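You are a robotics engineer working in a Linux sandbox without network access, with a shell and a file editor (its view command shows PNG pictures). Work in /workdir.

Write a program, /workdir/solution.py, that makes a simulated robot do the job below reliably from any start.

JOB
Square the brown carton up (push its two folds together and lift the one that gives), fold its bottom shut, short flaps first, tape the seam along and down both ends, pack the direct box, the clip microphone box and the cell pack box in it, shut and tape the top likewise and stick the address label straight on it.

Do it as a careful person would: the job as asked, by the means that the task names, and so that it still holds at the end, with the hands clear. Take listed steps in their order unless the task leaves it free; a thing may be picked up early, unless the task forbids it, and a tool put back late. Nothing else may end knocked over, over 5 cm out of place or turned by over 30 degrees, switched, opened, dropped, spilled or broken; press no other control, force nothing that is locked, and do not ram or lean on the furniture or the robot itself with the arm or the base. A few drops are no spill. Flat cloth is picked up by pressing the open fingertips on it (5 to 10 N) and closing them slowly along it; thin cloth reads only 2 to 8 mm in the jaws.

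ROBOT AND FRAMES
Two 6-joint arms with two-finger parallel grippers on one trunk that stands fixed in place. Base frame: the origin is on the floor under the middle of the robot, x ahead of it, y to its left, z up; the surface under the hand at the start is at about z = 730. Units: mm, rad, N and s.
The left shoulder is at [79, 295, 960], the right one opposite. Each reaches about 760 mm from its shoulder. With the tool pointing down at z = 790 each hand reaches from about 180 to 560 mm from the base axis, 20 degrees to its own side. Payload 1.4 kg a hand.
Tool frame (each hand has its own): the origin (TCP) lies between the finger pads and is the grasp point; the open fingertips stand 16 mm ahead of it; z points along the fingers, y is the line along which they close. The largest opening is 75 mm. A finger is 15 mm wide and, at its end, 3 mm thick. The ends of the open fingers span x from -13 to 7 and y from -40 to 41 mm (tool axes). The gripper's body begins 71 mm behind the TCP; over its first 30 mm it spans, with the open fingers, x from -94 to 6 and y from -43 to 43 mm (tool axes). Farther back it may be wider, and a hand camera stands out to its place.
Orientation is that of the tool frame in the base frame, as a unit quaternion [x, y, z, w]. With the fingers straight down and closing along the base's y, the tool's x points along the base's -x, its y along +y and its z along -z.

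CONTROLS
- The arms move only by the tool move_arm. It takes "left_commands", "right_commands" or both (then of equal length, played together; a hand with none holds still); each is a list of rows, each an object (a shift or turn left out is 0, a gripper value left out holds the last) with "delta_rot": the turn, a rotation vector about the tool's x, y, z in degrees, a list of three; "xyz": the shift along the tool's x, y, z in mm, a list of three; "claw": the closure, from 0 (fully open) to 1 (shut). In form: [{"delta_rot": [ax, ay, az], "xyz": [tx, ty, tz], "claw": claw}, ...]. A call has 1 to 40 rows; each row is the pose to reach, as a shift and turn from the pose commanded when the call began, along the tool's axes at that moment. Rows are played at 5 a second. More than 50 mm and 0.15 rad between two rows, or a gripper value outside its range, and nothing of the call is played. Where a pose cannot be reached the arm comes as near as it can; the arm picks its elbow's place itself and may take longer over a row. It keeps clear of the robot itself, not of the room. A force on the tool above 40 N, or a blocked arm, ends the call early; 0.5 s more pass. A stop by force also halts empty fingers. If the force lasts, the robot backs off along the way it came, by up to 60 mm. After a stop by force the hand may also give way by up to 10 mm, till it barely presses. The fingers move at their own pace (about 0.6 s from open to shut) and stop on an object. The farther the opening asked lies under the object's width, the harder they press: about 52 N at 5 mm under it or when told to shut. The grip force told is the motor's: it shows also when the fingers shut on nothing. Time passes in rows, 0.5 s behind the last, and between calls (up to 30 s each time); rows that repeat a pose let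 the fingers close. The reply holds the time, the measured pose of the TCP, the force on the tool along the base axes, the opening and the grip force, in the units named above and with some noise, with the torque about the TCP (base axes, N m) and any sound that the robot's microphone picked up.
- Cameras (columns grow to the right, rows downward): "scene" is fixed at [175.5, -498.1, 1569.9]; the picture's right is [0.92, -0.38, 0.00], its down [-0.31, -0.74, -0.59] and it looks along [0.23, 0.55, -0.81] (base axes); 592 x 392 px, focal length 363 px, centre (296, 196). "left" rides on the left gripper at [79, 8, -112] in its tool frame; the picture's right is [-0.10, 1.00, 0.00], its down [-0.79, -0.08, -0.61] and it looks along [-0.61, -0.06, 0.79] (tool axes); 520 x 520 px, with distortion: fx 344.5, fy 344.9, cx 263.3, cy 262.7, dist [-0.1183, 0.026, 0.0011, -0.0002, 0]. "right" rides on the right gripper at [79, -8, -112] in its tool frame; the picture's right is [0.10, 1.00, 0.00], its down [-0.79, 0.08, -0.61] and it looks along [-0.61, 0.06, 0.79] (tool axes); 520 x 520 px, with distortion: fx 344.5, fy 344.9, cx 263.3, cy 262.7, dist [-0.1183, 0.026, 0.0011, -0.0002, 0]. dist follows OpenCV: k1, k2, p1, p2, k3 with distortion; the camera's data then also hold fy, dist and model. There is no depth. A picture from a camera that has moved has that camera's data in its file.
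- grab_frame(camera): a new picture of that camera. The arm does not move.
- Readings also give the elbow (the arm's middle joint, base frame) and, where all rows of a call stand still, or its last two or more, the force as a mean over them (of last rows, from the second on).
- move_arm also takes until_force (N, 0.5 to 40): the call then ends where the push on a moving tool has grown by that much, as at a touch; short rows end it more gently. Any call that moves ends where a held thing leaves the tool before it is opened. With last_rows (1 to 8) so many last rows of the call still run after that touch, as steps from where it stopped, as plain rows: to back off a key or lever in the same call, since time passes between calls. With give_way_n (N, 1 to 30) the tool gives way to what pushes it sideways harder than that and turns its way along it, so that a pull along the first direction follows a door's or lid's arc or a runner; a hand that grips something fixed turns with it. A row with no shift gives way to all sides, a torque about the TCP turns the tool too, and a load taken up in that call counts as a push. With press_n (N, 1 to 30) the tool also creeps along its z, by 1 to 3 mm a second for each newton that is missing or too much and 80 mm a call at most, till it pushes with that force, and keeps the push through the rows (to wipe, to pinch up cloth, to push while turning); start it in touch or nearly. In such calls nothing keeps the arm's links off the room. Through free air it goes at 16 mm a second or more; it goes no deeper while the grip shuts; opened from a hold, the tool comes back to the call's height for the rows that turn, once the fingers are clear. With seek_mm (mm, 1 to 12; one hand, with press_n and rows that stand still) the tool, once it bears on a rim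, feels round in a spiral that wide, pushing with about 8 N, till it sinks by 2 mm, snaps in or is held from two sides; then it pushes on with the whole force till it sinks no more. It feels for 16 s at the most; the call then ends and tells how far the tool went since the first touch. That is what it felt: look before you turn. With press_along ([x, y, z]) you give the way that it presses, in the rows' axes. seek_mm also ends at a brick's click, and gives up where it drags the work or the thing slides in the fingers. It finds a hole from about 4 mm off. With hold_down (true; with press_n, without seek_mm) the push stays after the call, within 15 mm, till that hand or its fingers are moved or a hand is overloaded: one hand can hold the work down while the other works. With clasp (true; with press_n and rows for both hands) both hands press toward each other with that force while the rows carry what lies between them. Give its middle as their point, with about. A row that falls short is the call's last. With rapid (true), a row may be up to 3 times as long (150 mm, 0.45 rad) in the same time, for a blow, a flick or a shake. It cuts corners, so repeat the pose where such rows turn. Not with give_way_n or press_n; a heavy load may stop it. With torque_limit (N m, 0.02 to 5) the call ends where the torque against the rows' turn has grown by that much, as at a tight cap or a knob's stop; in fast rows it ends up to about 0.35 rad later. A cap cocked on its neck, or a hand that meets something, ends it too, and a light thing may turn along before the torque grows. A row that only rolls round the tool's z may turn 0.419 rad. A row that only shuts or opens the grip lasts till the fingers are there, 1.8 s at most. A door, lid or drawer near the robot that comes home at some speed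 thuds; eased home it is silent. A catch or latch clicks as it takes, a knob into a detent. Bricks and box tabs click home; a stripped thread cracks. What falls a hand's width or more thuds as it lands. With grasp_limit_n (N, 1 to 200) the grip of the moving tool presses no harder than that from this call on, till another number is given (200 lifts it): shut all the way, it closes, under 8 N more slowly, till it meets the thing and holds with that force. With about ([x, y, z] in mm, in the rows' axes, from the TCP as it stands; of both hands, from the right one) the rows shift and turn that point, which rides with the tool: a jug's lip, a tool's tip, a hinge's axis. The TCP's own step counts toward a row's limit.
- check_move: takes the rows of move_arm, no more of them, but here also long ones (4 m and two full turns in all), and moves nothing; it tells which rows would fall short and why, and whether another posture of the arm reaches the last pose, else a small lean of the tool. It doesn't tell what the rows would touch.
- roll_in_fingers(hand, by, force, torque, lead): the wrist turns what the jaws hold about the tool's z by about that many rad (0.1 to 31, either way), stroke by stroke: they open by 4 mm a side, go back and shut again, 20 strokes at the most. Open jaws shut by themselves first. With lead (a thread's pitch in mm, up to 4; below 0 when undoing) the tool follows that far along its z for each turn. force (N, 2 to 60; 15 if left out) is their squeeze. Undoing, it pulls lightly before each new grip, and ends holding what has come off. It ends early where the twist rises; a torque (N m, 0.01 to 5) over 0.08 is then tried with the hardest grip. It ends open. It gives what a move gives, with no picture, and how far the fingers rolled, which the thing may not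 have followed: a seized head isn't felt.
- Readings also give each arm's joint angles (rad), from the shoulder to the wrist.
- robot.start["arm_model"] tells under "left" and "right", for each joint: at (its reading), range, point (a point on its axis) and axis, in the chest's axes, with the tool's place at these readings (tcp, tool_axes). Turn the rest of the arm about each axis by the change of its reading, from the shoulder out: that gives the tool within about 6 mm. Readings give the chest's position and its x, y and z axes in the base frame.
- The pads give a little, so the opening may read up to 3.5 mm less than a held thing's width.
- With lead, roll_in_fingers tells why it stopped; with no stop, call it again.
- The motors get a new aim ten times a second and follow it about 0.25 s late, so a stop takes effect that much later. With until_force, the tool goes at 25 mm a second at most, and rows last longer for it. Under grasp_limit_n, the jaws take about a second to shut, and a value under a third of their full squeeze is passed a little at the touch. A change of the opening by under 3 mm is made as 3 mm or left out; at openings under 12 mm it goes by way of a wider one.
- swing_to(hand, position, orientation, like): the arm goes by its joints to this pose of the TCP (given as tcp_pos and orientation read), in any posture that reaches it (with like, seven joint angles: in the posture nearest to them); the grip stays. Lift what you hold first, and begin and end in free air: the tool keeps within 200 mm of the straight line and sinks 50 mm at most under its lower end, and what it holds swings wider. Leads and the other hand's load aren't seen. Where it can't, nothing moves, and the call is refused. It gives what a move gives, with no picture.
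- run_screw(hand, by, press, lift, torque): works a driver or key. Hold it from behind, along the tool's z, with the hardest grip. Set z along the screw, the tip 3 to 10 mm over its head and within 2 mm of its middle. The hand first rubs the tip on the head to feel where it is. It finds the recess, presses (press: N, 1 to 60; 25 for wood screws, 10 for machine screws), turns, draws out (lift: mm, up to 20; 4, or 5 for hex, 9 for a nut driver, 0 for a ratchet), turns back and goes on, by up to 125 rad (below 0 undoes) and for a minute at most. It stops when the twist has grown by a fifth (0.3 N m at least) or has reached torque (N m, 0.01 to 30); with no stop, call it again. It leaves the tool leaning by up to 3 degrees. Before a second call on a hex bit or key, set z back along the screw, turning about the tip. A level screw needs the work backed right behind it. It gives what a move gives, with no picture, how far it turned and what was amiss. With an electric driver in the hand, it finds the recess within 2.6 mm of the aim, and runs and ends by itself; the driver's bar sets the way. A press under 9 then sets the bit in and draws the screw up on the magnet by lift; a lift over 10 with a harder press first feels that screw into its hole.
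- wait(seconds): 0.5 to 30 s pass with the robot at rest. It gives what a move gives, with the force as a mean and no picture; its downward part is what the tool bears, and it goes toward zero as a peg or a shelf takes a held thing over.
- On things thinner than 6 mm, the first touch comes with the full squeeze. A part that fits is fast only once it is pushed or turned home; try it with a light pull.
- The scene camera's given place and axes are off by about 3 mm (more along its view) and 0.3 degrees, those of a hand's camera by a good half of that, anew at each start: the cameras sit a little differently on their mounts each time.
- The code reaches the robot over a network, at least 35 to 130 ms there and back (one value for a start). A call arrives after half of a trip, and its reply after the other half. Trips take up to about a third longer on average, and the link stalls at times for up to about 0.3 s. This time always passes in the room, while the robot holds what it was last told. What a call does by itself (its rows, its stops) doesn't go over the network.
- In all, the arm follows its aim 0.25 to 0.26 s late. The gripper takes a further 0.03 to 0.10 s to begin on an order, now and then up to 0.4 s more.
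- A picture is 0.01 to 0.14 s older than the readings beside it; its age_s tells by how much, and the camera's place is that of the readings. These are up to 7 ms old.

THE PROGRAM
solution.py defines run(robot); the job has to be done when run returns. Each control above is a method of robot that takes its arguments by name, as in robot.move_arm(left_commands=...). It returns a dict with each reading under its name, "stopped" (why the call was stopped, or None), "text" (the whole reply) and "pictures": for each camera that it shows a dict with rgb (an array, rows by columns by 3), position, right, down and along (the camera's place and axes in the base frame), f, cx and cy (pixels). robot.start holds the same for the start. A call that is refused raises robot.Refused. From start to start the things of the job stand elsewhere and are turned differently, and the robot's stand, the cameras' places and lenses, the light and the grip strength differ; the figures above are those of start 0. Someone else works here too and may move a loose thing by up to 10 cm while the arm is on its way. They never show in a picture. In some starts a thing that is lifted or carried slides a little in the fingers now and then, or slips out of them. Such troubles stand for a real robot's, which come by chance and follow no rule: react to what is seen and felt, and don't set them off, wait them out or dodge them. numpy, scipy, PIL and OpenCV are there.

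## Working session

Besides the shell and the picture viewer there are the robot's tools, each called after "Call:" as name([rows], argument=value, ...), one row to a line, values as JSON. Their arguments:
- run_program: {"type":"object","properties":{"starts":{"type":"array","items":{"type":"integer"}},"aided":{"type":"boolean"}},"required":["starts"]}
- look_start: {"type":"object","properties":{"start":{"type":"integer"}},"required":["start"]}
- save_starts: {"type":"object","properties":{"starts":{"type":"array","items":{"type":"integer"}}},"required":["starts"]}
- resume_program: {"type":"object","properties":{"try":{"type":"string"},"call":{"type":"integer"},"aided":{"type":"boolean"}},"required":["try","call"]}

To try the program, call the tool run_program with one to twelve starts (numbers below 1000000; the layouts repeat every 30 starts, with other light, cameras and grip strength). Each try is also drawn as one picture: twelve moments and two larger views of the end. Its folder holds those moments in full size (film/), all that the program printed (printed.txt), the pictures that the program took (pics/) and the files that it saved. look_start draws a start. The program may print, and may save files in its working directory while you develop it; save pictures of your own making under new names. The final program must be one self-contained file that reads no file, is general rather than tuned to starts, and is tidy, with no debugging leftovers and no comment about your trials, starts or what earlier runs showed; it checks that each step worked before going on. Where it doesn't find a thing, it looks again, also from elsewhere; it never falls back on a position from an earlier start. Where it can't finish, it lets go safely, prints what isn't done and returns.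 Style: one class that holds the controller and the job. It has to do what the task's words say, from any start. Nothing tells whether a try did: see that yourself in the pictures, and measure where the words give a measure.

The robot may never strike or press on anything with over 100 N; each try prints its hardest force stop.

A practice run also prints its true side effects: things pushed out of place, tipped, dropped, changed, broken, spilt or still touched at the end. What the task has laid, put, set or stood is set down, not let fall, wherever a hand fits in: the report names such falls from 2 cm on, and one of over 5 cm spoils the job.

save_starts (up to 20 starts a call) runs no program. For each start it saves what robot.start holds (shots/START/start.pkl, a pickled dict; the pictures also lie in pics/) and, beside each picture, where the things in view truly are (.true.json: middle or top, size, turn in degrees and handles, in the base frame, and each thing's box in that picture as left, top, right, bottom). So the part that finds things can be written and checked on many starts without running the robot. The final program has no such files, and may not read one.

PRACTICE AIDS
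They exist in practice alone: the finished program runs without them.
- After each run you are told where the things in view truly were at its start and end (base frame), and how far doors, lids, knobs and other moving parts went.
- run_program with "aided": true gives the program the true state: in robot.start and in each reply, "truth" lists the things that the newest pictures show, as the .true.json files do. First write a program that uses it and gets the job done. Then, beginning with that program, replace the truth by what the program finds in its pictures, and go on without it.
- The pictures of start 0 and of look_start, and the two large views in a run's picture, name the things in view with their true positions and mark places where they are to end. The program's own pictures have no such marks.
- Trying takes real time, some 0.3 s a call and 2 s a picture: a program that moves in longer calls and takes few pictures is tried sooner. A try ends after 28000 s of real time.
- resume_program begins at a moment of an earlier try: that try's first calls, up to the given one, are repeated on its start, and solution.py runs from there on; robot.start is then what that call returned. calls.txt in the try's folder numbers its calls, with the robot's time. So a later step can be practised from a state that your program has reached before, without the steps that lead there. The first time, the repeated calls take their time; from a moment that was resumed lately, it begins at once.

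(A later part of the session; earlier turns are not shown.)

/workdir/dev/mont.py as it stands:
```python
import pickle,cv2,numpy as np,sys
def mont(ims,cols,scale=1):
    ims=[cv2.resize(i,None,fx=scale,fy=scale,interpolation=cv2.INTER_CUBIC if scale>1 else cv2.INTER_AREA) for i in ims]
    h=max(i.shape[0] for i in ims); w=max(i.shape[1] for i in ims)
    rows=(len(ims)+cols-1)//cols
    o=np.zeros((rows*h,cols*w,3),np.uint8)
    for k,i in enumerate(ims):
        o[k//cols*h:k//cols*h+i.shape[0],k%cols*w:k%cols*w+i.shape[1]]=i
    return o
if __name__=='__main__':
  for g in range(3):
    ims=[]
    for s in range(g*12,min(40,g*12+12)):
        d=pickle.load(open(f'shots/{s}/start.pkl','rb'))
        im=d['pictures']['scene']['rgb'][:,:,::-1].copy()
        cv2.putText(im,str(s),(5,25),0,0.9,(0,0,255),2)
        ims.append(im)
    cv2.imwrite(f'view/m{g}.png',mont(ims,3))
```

View /workdir/view/m0.png

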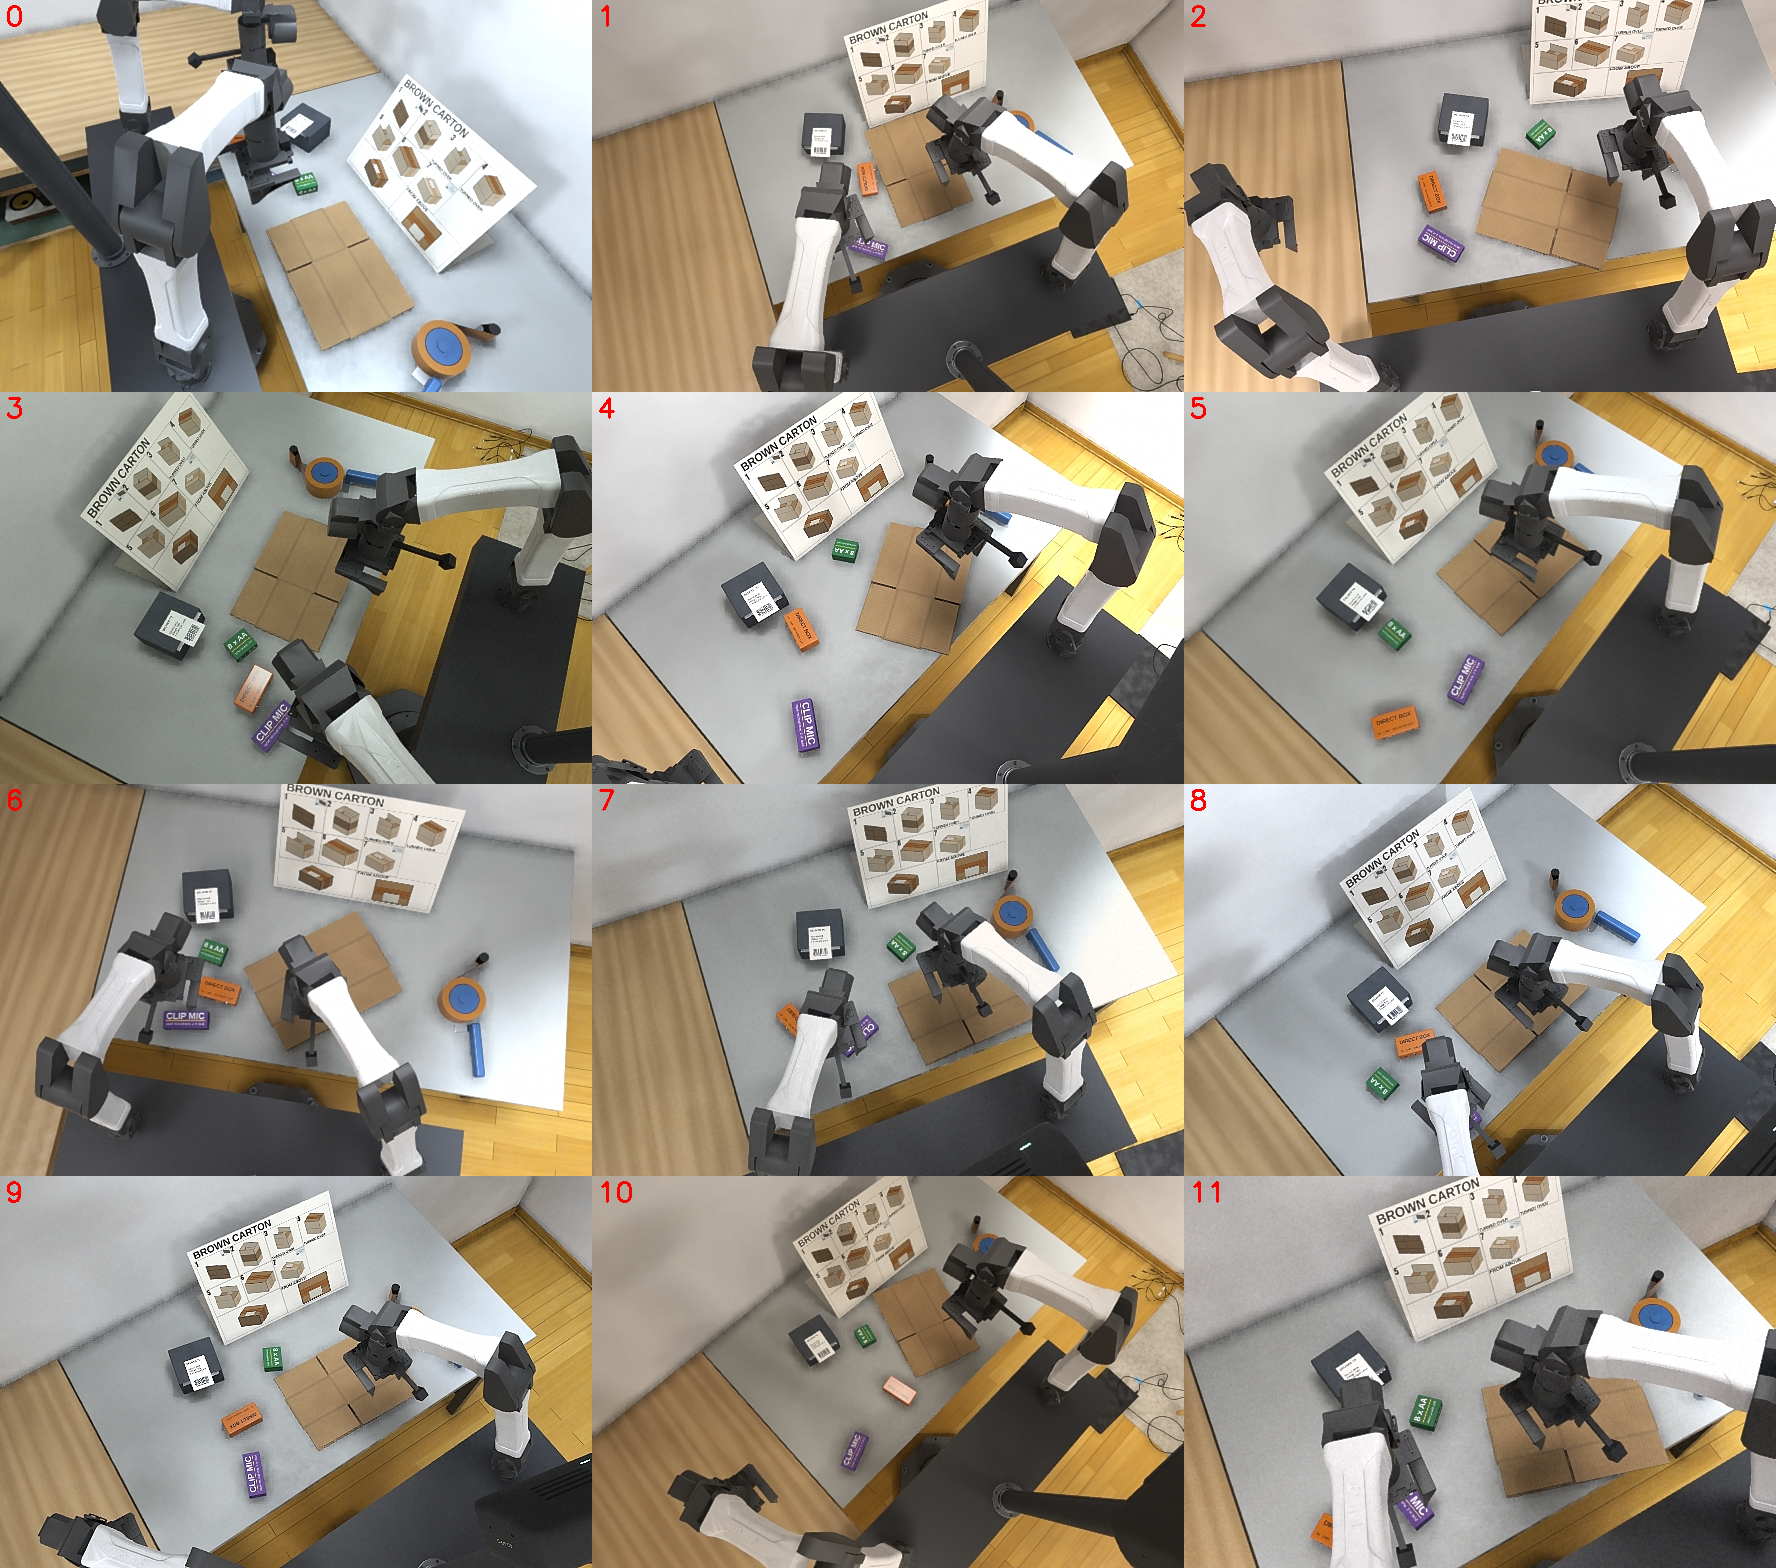

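```bash
cd /workdir; cat > dev/summ2.py <<'E'
import json,pickle,glob,os,numpy as np
L={}
for s in range(40):
    T=L.setdefault(s%30,{})
    for c in ['scene','left','right']:
        for t in json.load(open(f'shots/{s}/pics/000_{c}.true.json'))['things']:
            if s>=30 and t['name'] in T and 'centre' in t and t['centre']!=T[t['name']]['centre']: print('diff',s,t['name'],t['centre'],T[t['name']]['centre'])
            T.setdefault(t['name'],t)
pickle.dump(L,open('dev/layouts.pkl','wb'))
for s,T in L.items():
    o=f'{s:2d} '
    for n,k in [('brown carton inside','C'),('direct box','D'),('clip microphone box','M'),('cell pack box','P'),('address label','L'),('blue tape gun','G'),('carton leaflet','F')]:
        t=T.get(n)
        if t: 
            c=t.get('centre',t.get('top')); o+=f"{k}({c[0]:.0f},{c[1]:4.0f},{t['yaw']:4.0f}) "
        else: o+=k+'(---,----,----) '
    print(o)
E
python3 dev/summ2.py | tail -45
```

```text
diff 36 address label [604.0, 238.0, 805.0] [605.0, 238.0, 805.0]
diff 36 brown carton front top flap [506.0, 30.0, 732.0] [506.0, 29.0, 732.0]
diff 36 blue tape gun [441.0, -444.0, 759.0] [440.0, -444.0, 759.0]
diff 36 address label [604.0, 238.0, 805.0] [605.0, 238.0, 805.0]
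diff 36 brown carton front top flap [506.0, 30.0, 732.0] [506.0, 29.0, 732.0]
diff 36 blue tape gun [441.0, -444.0, 759.0] [440.0, -444.0, 759.0]
diff 36 address label [604.0, 238.0, 805.0] [605.0, 238.0, 805.0]
diff 36 brown carton front top flap [506.0, 30.0, 732.0] [506.0, 29.0, 732.0]
diff 36 blue tape gun [441.0, -444.0, 759.0] [440.0, -444.0, 759.0]
 0 C(375,-103, -88) D(346, 303, -24) M(342, 172, -60) P(452,  90,  -5) L(499, 265, -63) G(---,----,----) F(---,----,----) 
 1 C(422,-151,   0) D(501,  58, -10) M(306, 127,-127) P(489, 185,-161) L(644, 152,-113) G(462,-462,  31) F(765,-215, -89) 
 2 C(414,-232,  63) D(496, 145,-172) M(360, 142,  49) P(607,-166, 123) L(635,  45,-108) G(485,-507,  11) F(783,-374, -95) 
 3 C(493,-136, -90) D(518, 104, -93) M(439, 157,-106) P(594,  23,-115) L(721,  54, -90) G(562,-522,  10) F(---,----,----) 
 4 C(346,-190, -61) D(538,  72, 164) M(357, 216, 148) P(626,-163,  32) L(643, 101,-101) G(513,-507,   8) F(795,-261, -91) 
 5 C(412,-170, -96) D(407, 251,-124) M(346,  73, -77) P(552, 100, 179) L(651,  95, -86) G(---,----,----) F(775,-253, -93) 
 6 C(401, -49, -53) D(404, 174, -96) M(318, 242, -81) P(501, 210,-101) L(605, 238, -76) G(440,-444,  10) F(---,----,----) 
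 7 C(342,-168, -87) D(480, 199,-158) M(392,  61, 113) P(582,-133,  24) L(646,  71,-106) G(517,-458,   5) F(---,----,----) 
 8 C(443,-136, -90) D(565,  63,-118) M(341, 125, -95) P(547, 190,   5) L(671,  54, -90) G(512,-522,  10) F(---,----,----) 
 9 C(433, -74, -93) D(541, 152,  86) M(397, 203, -22) P(650, -13, 153) L(699, 186,-102) G(486,-404,   9) F(---,----,----) 
10 C(413,-284, -19) D(379, -25,  11) M(342, 203, -67) P(592, -77, -14) L(647,  62,-100) G(---,----,----) F(---,----,----) 
11 C(361, -87,-107) D(397, 335,-143) M(402, 199,-168) P(548,  88, -44) L(661, 177, -79) G(---,----,----) F(---,----,----) 
12 C(286,-177, -83) D(403, 186, 135) M(284,  18,  63) P(593, -21,  50) L(514, 127,-106) G(403,-539,  -4) F(737,-307, -92) 
13 C(455,-220, -96) D(438, -60,-179) M(414,  84,  46) P(601,  45,  -2) L(721, -46, -90) G(---,----,----) F(---,----,----) 
14 C(350, -98, -36) D(387, 261,  39) M(261, 229, -52) P(443, 138, -87) L(562, 114, -75) G(408,-405,   0) F(---,----,----) 
15 C(473,-162, -77) D(584,  73,-145) M(397, 187,  59) P(550, 212,-114) L(696, 101, -87) G(---,----,----) F(---,----,----) 
16 C(393, -86, -90) D(439, 210, 133) M(405,  83,  -1) P(526,  56,-176) L(621, 104, -90) G(462,-472,  10) F(---,----,----) 
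17 C(392,-284,  -6) D(473,  82,  82) M(375,  55,  99) P(451, -54,  -3) L(571,  57, -86) G(494,-592,  29) F(---,----,----) 
18 C(392,-220, -76) D(402,  -9, 173) M(413, 102, 113) P(528,  62, 106) L(671,  33,-111) G(---,----,----) F(---,----,----) 
19 C(427,-179, -74) D(503,  94, 171) M(401,  42,  97) P(650,  32,-141) L(745,  45, -94) G(---,----,----) F(---,----,----) 
20 C(447,-112, -89) D(400, 166, 100) M(364,  53,  -9) P(493,  96, -14) L(608, 120, -73) G(484,-485,  34) F(---,----,----) 
21 C(462,-232, -65) D(486,  46, 158) M(503, 144, 165) P(702,  64,   6) L(666, -70, -93) G(---,----,----) F(---,----,----) 
22 C(517,-229,-106) D(651,  64,  40) M(478,   1,  48) P(713, -89, -90) L(770,  62,-115) G(---,----,----) F(---,----,----) 
23 C(272,-251, -61) D(405,  66,-151) M(378, -36,-171) P(556, -94,   5) L(539,  66,-123) G(---,----,----) F(---,----,----) 
24 C(444,-314,-106) D(474,  73,-100) M(369,-133,-138) P(483, -44,-140) L(683, -33,-101) G(---,----,----) F(---,----,----) 
25 C(393,-186, -90) D(419, 144,-176) M(376,   4,  80) P(495,  60, -84) L(621,   4, -90) G(---,----,----) F(---,----,----) 
26 C(499, -74,-150) D(537, 230, 113) M(434, 133,  83) P(343,  98, 126) L(621, 104, -90) G(462,-472,  10) F(---,----,----) 
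27 C(404,-106,-104) D(542,  82,  -2) M(369, 103,-163) P(496, 206,-123) L(673, 110, -94) G(---,----,----) F(---,----,----) 
28 C(393, -36, -90) D(417, 293, 174) M(318, 138,  94) P(456, 139,  41) L(621, 154, -90) G(462,-422,  10) F(---,----,----) 
29 C(486,-177,-114) D(431,  33, 121) M(359, 146,  18) P(484, 197,-159) L(715,  49, -62) G(---,----,----) F(---,----,----) 
```

```bash
cd /workdir; cat > dev/base.py <<'E'
import numpy as np, cv2, pickle, os, time, json
from scipy.spatial.transform import Rotation as Rot, Slerp
def rv(v): return Rot.from_rotvec(np.asarray(v,float)).as_matrix()
def rx(d): return rv([np.radians(d),0,0])
def ry(d): return rv([0,np.radians(d),0])
def rz(d): return rv([0,0,np.radians(d)])
DOWN=np.diag([-1.,1,-1])
def A(*a): return np.array(a,float)
class Dev:
    def __init__(s,robot):
        s.r=robot; s.last=robot.start; s.cmd={}; s.n=0
        for h in('left','right'): s.cmd[h]=s.pose(h)
    def pose(s,h):
        return np.array(s.last[h+'_tcp_pos'],float),Rot.from_quat(s.last[h+'_orientation']).as_matrix()
    def rows(s,h,poses,claw=None):
        p0,R0=s.cmd[h]; out=[]
        for p,R in poses:
            d={'xyz':(R0.T@(p-p0)).tolist(),'delta_rot':np.degrees(Rot.from_matrix(R0.T@R).as_rotvec()).tolist()}
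            if claw is not None: d['claw']=claw
            out.append(d)
        return out
    def go(s,left=None,right=None,step=30,astep=0.12,claw={},hold=0,**kw):
        T={h:t for h,t in(('left',left),('right',right)) if t is not None}
        n=1
        for h,(p,R) in T.items():
            p0,R0=s.cmd[h]
            n=max(n,int(np.ceil(np.linalg.norm(p-p0)/step)),int(np.ceil(Rot.from_matrix(R0.T@R).magnitude()/astep)))
        P={}
        for h,(p,R) in T.items():
            p0,R0=s.cmd[h]; w=Rot.from_matrix(R0.T@R).as_rotvec()
            P[h]=[(p0+(p-p0)*k/n,R0@rv(w*k/n)) for k in range(1,n+1)]+[(p,R)]*hold
        return s.play(P,claw,**kw)
    def play(s,P,claw={},**kw):
        n=len(next(iter(P.values())))
        for i in range(0,n,40):
            a={h+'_commands':s.rows(h,P[h][i:i+40],claw.get(h)) for h in P}
            s.last=s.r.move_arm(**a,**kw)
            for h in P: s.cmd[h]=P[h][i:i+40][-1]
            if s.last['stopped']:
                print('STOP',s.last['stopped'])
                for h in P: s.cmd[h]=s.pose(h)
                break
        return s.last
    def pic(s,c,name=None):
        r=s.r.grab_frame(camera=c); p=r['pictures'][c]
        if name:
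            pickle.dump(r,open(name+'.pkl','wb')); cv2.imwrite(name+'.png',p['rgb'][:,:,::-1])
        return r
    def show(s,tag=''):
        o=f"{tag} t={s.last['t']:.1f}"
        for h in('left','right'):
            p,R=s.pose(h); c,Rc=s.cmd[h]
            o+=f" | {h[0]} p={p.round(1)} e={(p-c).round(1)} er={np.degrees(Rot.from_matrix(R@Rc.T).as_rotvec()).round(1)} F={s.last[h+'_contact_force']} w={s.last[h+'_width']}"
        print(o)
CAMP={'left':A(79,8,-112),'right':A(79,-8,-112)}
E
cat > dev/e1.py <<'E'
def run(robot):
    d=Dev(robot)
    print(os.getcwd(), os.listdir('.'))
    print([k for k in dir(robot) if not k.startswith('_')])
    r=d.go(left=(A(300,350,1000),DOWN),right=(A(470,-250,960),ry(-30)@DOWN))
    print(r.keys()); print(r['text']); d.show()
    d.pic('right','a1')
    r=d.go(right=(A(560,-230,1000),rz(0)@ry(-30)@DOWN)); d.show()
    d.pic('right','a2')
    r=d.go(right=(A(560,-130,960),rz(0)@ry(-15)@DOWN)); d.show()
    d.pic('right','a3')
    r=d.go(right=(A(560,-320,960),rz(0)@ry(-15)@DOWN)); d.show()
    d.pic('right','a4')
    r=d.go(right=(A(480,-470,900),rz(0)@ry(15)@DOWN)); d.show()
    d.pic('right','a5')
    r=d.go(right=(A(480,-400,860),rz(-60)@ry(0)@DOWN)); d.show()
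    d.pic('right','a6')
    r=d.go(right=(A(560,-420,830),rz(-60)@ry(0)@DOWN)); d.show()
    d.pic('right','a7')
    r=d.go(left=(A(580,104,880),ry(-10)@DOWN)); d.show()
    d.pic('left','a8')
    d.pic('scene','a9')
    print(robot.check_move(left_commands=[{'xyz':[-300,0,0]}]))
    print(robot.wait(seconds=0.5))
E
cat dev/base.py dev/e1.py > solution.py
```

```text
(no output)
```

Call:
run_program(starts=[16], aided=true)

```text
start 16: the program ran to its end; ended at 16 s after 19 calls; force stops 0; side effects: none; picture: runs/004_start16/film.png
truly, at the start (base frame, mm): brown carton middle [438.0, -86.0, 732.0], turned -90.0 degrees; direct box middle [439.0, 210.0, 748.0], turned 133.0 degrees; brown carton inside top [393.0, -86.0, 803.0], turned -90.0 degrees; clip microphone box middle [405.0, 83.0, 746.0], turned -1.0 degrees; cell pack box middle [526.0, 56.0, 745.0], turned -176.0 degrees; address label middle [621.0, 104.0, 805.0], turned -90.0 degrees; brown carton front bottom flap middle [352.0, -86.0, 732.0], turned to 0.0 degrees (shut 90.0, open 0.0); brown carton left bottom flap middle [356.0, -56.0, 738.0], turned to 0.0 degrees (shut 90.0, open 0.0); brown carton back bottom flap middle [352.0, -226.0, 741.0], turned to 0.0 degrees (shut 90.0, open 0.0); brown carton left wall middle [438.0, -56.0, 738.0], turned to 2.0 degrees (shut 90.0, open 0.0); brown carton back wall middle [438.0, -226.0, 741.0], turned to 178.0 degrees (shut 90.0, open 0.0); brown carton left top flap middle [520.0, -56.0, 738.0], turned to 0.0 degrees (shut 90.0, open 0.0); brown carton front top flap middle [524.0, -86.0, 732.0], turned to 0.0 degrees (shut 90.0, open 0.0); brown carton back top flap middle [524.0, -226.0, 741.0], turned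 to 0.0 degrees (shut 90.0, open 0.0); blue tape gun middle [462.0, -472.0, 759.0], turned 10.0 degrees; label feeder middle [659.0, 104.0, 767.0], turned -90.0 degrees
truly, at the end (base frame, mm): brown carton middle [438.0, -86.0, 732.0], turned -90.0 degrees; direct box middle [439.0, 210.0, 748.0], turned 133.0 degrees; brown carton inside top [393.0, -86.0, 803.0], turned -90.0 degrees; clip microphone box middle [405.0, 83.0, 746.0], turned -1.0 degrees; cell pack box middle [526.0, 56.0, 745.0], turned -176.0 degrees; address label middle [621.0, 104.0, 805.0], turned -90.0 degrees; label feeder middle [659.0, 104.0, 767.0], turned -90.0 degrees; brown carton back top flap middle [524.0, -226.0, 741.0], turned to 0.0 degrees (shut 90.0, open 0.0); blue tape gun middle [462.0, -472.0, 759.0], turned 10.0 degrees; brown carton left top flap middle [520.0, -56.0, 738.0], turned to 0.0 degrees (shut 90.0, open 0.0); carton leaflet middle [807.0, -196.0, 863.0], turned -90.0 degrees; brown carton left wall middle [438.0, -56.0, 738.0], turned to 2.0 degrees (shut 90.0, open 0.0); brown carton front top flap middle [524.0, -86.0, 732.0], turned to 0.0 degrees (shut 90.0, open 0.0); brown carton back wall middle [438.0, -226.0, 741.0], turned to 178.0 degrees (shut 90.0, open 0.0); brown carton left bottom flap middle [356.0, -56.0, 738.0], turned to 0.0 degrees (shut 90.0, open 0.0); brown carton front bottom flap middle [352.0, -86.0, 732.0], turned to 0.0 degrees (shut 90.0, open 0.0)
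truly, parts that move: brown carton front bottom flap turns from 90 (shut) to 0 (open) degrees: 0 at the start, 0 to 0 on the way, 0 at the end; brown carton left bottom flap turns from 90 (shut) to 0 (open) degrees: 0 at the start, 0 to 0 on the way, 0 at the end; brown carton back bottom flap turns from 90 (shut) to 0 (open) degrees: 0 at the start, 0 to 0 on the way, 0 at the end; brown carton left wall turns from 90 (shut) to 0 (open) degrees: 2 at the start, 2 to 2 on the way, 2 at the end; brown carton back wall turns from 90 (shut) to 0 (open) degrees: 178 at the start, 178 to 178 on the way, 178 at the end; brown carton left top flap turns from 90 (shut) to 0 (open) degrees: 0 at the start, 0 to 0 on the way, 0 at the end; brown carton front top flap turns from 90 (shut) to 0 (open) degrees: 0 at the start, 0 to 0 on the way, 0 at the end; brown carton back top flap turns from 90 (shut) to 0 (open) degrees: 0 at the start, 0 to 0 on the way, 0 at the end
 inside', 'top': [393.0, -86.0, 803.0], 'size': [188.0, 128.0], 'yaw': -90.0}, {'name': 'clip microphone box', 'centre': [405.0, 83.0, 746.0], 'size': [110.0, 44.0, 32.0], 'yaw': -1.0, 'tilt': 0, 'foot_top_z': [730.0, 762.0]}, {'name': 'cell pack box', 'centre': [526.0, 56.0, 745.0], 'size': [62.0, 52.0, 30.0], 'yaw': -176.0, 'tilt': 0, 'foot_top_z': [730.0, 760.0]}, {'name': 'address label', 'centre': [621.0, 104.0, 805.0], 'size': [56.0, 90.0, 0.0], 'yaw': -90.0, 'tilt': 0, 'foot_top_z': [804.0, 806.0]}, {'name': 'label feeder', 'centre': [659.0, 104.0, 767.0], 'size': [120.0, 118.0, 75.0], 'yaw': -90.0, 'tilt': 0, 'foot_top_z': [730.0, 805.0]}, {'name': 'brown carton back top flap', 'centre': [524.0, -226.0, 741.0], 'handles': [[552.0, -226.0, 741.0]], 'moves': 'turns', 'axis': [0.0, 1.0, 0.0], 'pivot': [489.0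, -226.0, 741.0], 'now': 0.0, 'shut_open': [90.0, 0.0]}, {'name': 'blue tape gun', 'centre': [462.0, -472.0, 759.0], 'size': [307.0, 125.0, 58.0], 'yaw': 10.0, 'tilt': 0, 'foot_top_z': [730.0, 788.0], 'handles': [[373.0, -505.0, 759.0]]}, {'name': 'brown carton left top flap', 'centre': [520.0, -56.0, 738.0], 'handles': [[548.0, -56.0, 738.0]], 'moves': 'turns', 'axis': [0.0, 1.0, -0.03], 'pivot': [485.0, -56.0, 738.0], 'now': 0.0, 'shut_open': [90.0, 0.0]}, {'name': 'carton leaflet', 'centre': [807.0, -196.0, 863.0], 'size': [420.0, 193.0, 265.0], 'yaw': -90.0, 'tilt': 0, 'foot_top_z': [730.0, 995.0]}, {'name': 'brown carton left wall', 'centre': [438.0, -56.0, 738.0], 'moves': 'turns', 'axis': [-1.0, 0.0, 0.0], 'pivot': [438.0, -126.0, 739.0], 'now': 2.0, 'shut_open': [90.0, 0.0]}, {'name': 'brown carton front top flap', 'centre': [524.0, -86.0, 732.0], 'handles': [[552.0, -86.0, 732.0]], 'moves': 'turns', 'axis': [0.0, -1.0, 0.0], 'pivot': [489.0, -86.0, 732.0], 'now': 0.0, 'shut_open': [90.0, 0.0]}, {'name': 'brown carton back wall', 'centre': [438.0, -226.0, 741.0], 'moves': 'turns', 'axis': [-1.0, 0.0, 0.0], 'pivot': [438.0, -326.0, 739.0], 'now': 178.0, 'shut_open': [90.0, 0.0]}, {'name': 'brown carton left bottom flap', 'centre': [356.0, -56.0, 738.0], 'handles': [[328.0, -78.0, 739.0]], 'moves': 'turns', 'axis': [0.0, -1.0, 0.03], 'pivot': [391.0, -56.0, 738.0], 'now': 0.0, 'shut_open': [90.0, 0.0]}, {'name': 'brown carton front bottom flap', 'centre': [352.0, -86.0, 732.0], 'handles': [[324.0, -54.0, 732.0]], 'moves': 'turns', 'axis': [0.0, 1.0, 0.0], 'pivot': [387.0, -86.0, 732.0], 'now': 0.0, 'shut_open': [90.0, 0.0]}], 'pictures': {}}
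```

```bash
cd /workdir; ls runs/004_start16 runs/004_start16/*/; cut -c1-600 runs/004_start16/printed.txt | head -60; cat runs/004_start16/calls.txt | cut -c1-200; cat > dev/m.py <<'E'
#!/usr/bin/env python3
# usage: m.py out cols scale files...
import sys,cv2,os
sys.path.insert(0,'/workdir/dev')
from mont import mont
ims=[]
for f in sys.argv[4:]:
    im=cv2.imread(f); cv2.putText(im,os.path.basename(f)[:-4],(4,16),0,0.55,(0,0,255),2); ims.append(im)
cv2.imwrite('/workdir/view/'+sys.argv[1]+'.png',mont(ims,int(sys.argv[2]),float(sys.argv[3])))
E
chmod +x dev/m.py
```

```text
runs/004_start16:
a1.pkl
a1.png
a2.pkl
a2.png
a3.pkl
a3.png
a4.pkl
a4.png
a5.pkl
a5.png
a6.pkl
a6.png
a7.pkl
a7.png
a8.pkl
a8.png
a9.pkl
a9.png
calls.txt
film
film.png
pics
printed.txt
solution.py

runs/004_start16/film/:
00_0s.png
01_0s.png
02_7s.png
03_7s.png
04_7s.png
05_15s.png
06_15s.png
07_15s.png
08_15s.png
09_15s.png
10_16s.png
11_16s.png

runs/004_start16/pics/:
000_left.json
000_left.png
000_right.json
000_right.png
000_scene.json
000_scene.png
002_right.json
002_right.png
004_right.json
004_right.png
006_right.json
006_right.png
009_right.json
009_right.png
011_right.json
011_right.png
013_right.json
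013_right.png
015_right.json
015_right.png
018_left.json
018_left.png
019_scene.json
019_scene.png
/workdir/runs/004_start16 ['.link', 'solution.py', 'printed.txt', 'pics']
['Refused', 'start']
dict_keys(['stopped', 'text', 't', 'left_tcp_pos', 'left_orientation', 'left_contact_force', 'left_wrist_torque', 'left_width', 'left_gripper_force', 'left_joint angles', 'left_elbow', 'right_tcp_pos', 'right_orientation', 'right_contact_force', 'right_wrist_torque', 'right_width', 'right_gripper_force', 'right_joint angles', 'right_elbow', "left joints allow a turn about the tool's z of", "right joints allow a turn about the tool's z of", 'chest position', 'chest axes', 'truth', 'pictures'])
t: 2.2
left_tcp_pos: [298.2, 350.3, 1000.3]
left_orientation: [0.001, 1.0, 0.004, -0.001]
left_contact_force: [-1.4, -0.3, -1.6]
left_wrist_torque: [0.03, -0.02, 0.0]
left_width: 75.0
left_gripper_force: 0.0
left_joint angles: [-0.171, 0.058, 0.0, 1.688, 1.398, 1.578, -0.173]
left_elbow: [94.0, 306.1, 1224.1]
right_tcp_pos: [469.1, -251.5, 960.9]
right_orientation: [0.002, 0.966, -0.002, 0.258]
right_contact_force: [1.7, 0.7, 1.1]
right_wrist_torque: [-0.01, 0.04, -0.02]
right_width: 75.0
right_gripper_force: 0.0
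right_joint angles: [0.134, 0.23, 0.0, 1.682, 0.712, 1.642, 0.12]
right_elbow: [139.8, -289.1, 1217.1]
left joints allow a turn about the tool's z of: [1.92, -2.269]
right joints allow a turn about the tool's z of: [1.92, -2.269]
chest position: [-0.2, -0.0, 959.9]
chest axes: [[1.0, 0.0, 0.0], [0.0, 1.0, 0.0], [0.0, 0.0, 1.0]]
 t=2.2 | l p=[ 298.2  350.3 1000.3] e=[-1.8  0.3  0.3] er=[ 0.5  0.1 -0.1] F=[-1.4, -0.3, -1.6] w=75.0 | r p=[ 469.1 -251.5  960.9] e=[-0.9 -1.5  0.9] er=[-0.2  0.1 -0.3] F=[1.7, 0.7, 1.1] w=75.0
 t=3.6 | l p=[ 298.3  350.3 1000.3] e=[-1.7  0.3  0.3] er=[0.5 0.  0. ] F=[-1.1, -0.9, 0.0] w=75.0 | r p=[ 559.4 -229.3 1000.8] e=[-0.6  0.7  0.8] er=[-0.1 -0.3  0.1] F=[-3.2, -0.2, -1.5] w=75.0
 t=4.8 | l p=[ 298.1  351.  1000.5] e=[-1.9  1.   0.5] er=[0.5 0.  0. ] F=[0.6, 0.4, 0.3] w=75.0 | r p=[ 577.6 -169.7  984.3] e=[ 17.6 -39.7  24.3] er=[  1.3 -11.6   0.1] F=[-2.7, -0.8, -0.6] w=75.0
 t=6.8 | l p=[ 298.1  351.  1000.5] e=[-1.9  1.   0.5] er=[0.5 0.  0. ] F=[0.9, 0.1, 1.5] w=75.0 | r p=[ 557.  -365.9  978.7] e=[ -3.  -45.9  18.7] er=[-0.1 -7.  -0.1] F=[-5.3, 0.5, -1.8] w=75.0
 t=8.1 | l p=[ 298.2  350.9 1000.4] e=[-1.8  0.9  0.4] er=[0.5 0.  0. ] F=[0.0, -0.2, -0.3] w=75.0 | r p=[ 578.6 -420.9  965.7] e=[98.6 49.1 65.7] er=[ -2.5 -39.1   0.5] F=[-5.0, 1.4, -2.3] w=75.0
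 t=10.5 | l p=[ 298.1  350.9 1000.4] e=[-1.9  0.9  0.4] er=[0.5 0.  0. ] F=[-0.1, -0.1, -0.3] w=75.0 | r p=[ 554.4 -340.   923.3] e=[74.4 60.  63.3] er=[  0.2 -27.8   0.1] F=[2.3, -0.5, 1.4] w=75.0
 t=11.7 | l p=[ 298.1  350.9 1000.4] e=[-1.9  0.9  0.4] er=[0.5 0.  0. ] F=[-0.5, -0.3, -0.4] w=75.0 | r p=[ 640.8 -359.9  936.6] e=[ 80.8  60.1 106.6] er=[ -0.2 -28.9  -0.1] F=[-3.6, 1.2, -1.4] w=75.0
 t=14.7 | l p=[550.2 142.7 902.3] e=[-29.8  38.7  22.3] er=[-1.5 -3.4 -0.2] F=[-3.2, 0.3, -1.5] w=75.0 | r p=[ 637.5 -359.3  930.3] e=[ 77.5  60.7 100.3] er=[  0.1 -27.6  -0.2] F=[-16.8, 3.2, -5.4] w=75.0
{'stopped': None, 'text': 'left hand would fall short: row 1 (row 1: joint 4 at its end (1 is at the shoulder); short by 299.0 mm and 0.0 rad; no clear posture reaches the last pose from here)', 'left hand would fall short': 'row 1 (row 1: joint 4 at its end (1 is at the shoulder); short by 299.0 mm and 0.0 rad; no clear posture reaches the last pose from here)', 'truth': [{'name': 'brown carton', 'centre': [438.0, -86.0, 732.0], 'size': [200.0, 101.0, 4.0], 'yaw': -90.0, 'tilt': 0, 'foot_top_z': [730.0, 733.0]}, {'name': 'direct box', 'centre': [439.0, 210.0, 748.0], 'size': [100.0, 50.0, 36.
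{'stopped': None, 'text': 't: 15.9\nleft_tcp_pos: [564.3, 138.0, 901.4]\nleft_orientation: [0.0, 0.989, -0.021, 0.144]\nleft_contact_force: [-3.7, 0.7, -1.0]\nleft_mean force: [-3.17, 1.52, -1.28]\nleft_wrist_torque: [-0.16, -0.59, -0.01]\nleft_width: 75.0\nleft_gripper_force: 0.0\nleft_joint angles: [0.3, 1.155, 0.0, 0.342, 1.356, 1.614, 0.293]\nleft_elbow: [310.1, 222.9, 1066.0]\nright_tcp_pos: [637.5, -359.3, 930.3]\nright_orientation: [0.487, 0.84, 0.12, 0.206]\nright_contact_force: [-16.7, 2.3, -5.5]\nright_mean force: [-16.35, 3.3, -5.57]\nright_wrist_torque: [-0.02, -0.01, -0.01]\nright
1 2.2 s move_arm
2 2.2 s grab_frame
3 3.6 s move_arm
4 3.6 s grab_frame
5 4.8 s move_arm
6 4.9 s grab_frame
7 6.8 s move_arm
8 6.9 s grab_frame
9 8.1 s move_arm
10 8.1 s grab_frame
11 10.5 s move_arm
12 10.5 s grab_frame
13 11.7 s move_arm
14 11.7 s grab_frame
15 14.7 s move_arm
16 14.7 s grab_frame
17 14.8 s grab_frame
18 14.9 s check_move
19 15.9 s wait
```

```bash
cd /workdir; python3 - <<'E'
import cv2,sys
sys.path.insert(0,'dev')
from mont import mont
ims=[cv2.rotate(cv2.imread(f'runs/004_start16/a{k}.png'),cv2.ROTATE_180) for k in (1,2,3,4,5,8)]
cv2.imwrite('view/a.png',mont(ims,3))
E
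```

```text
(no output)
```

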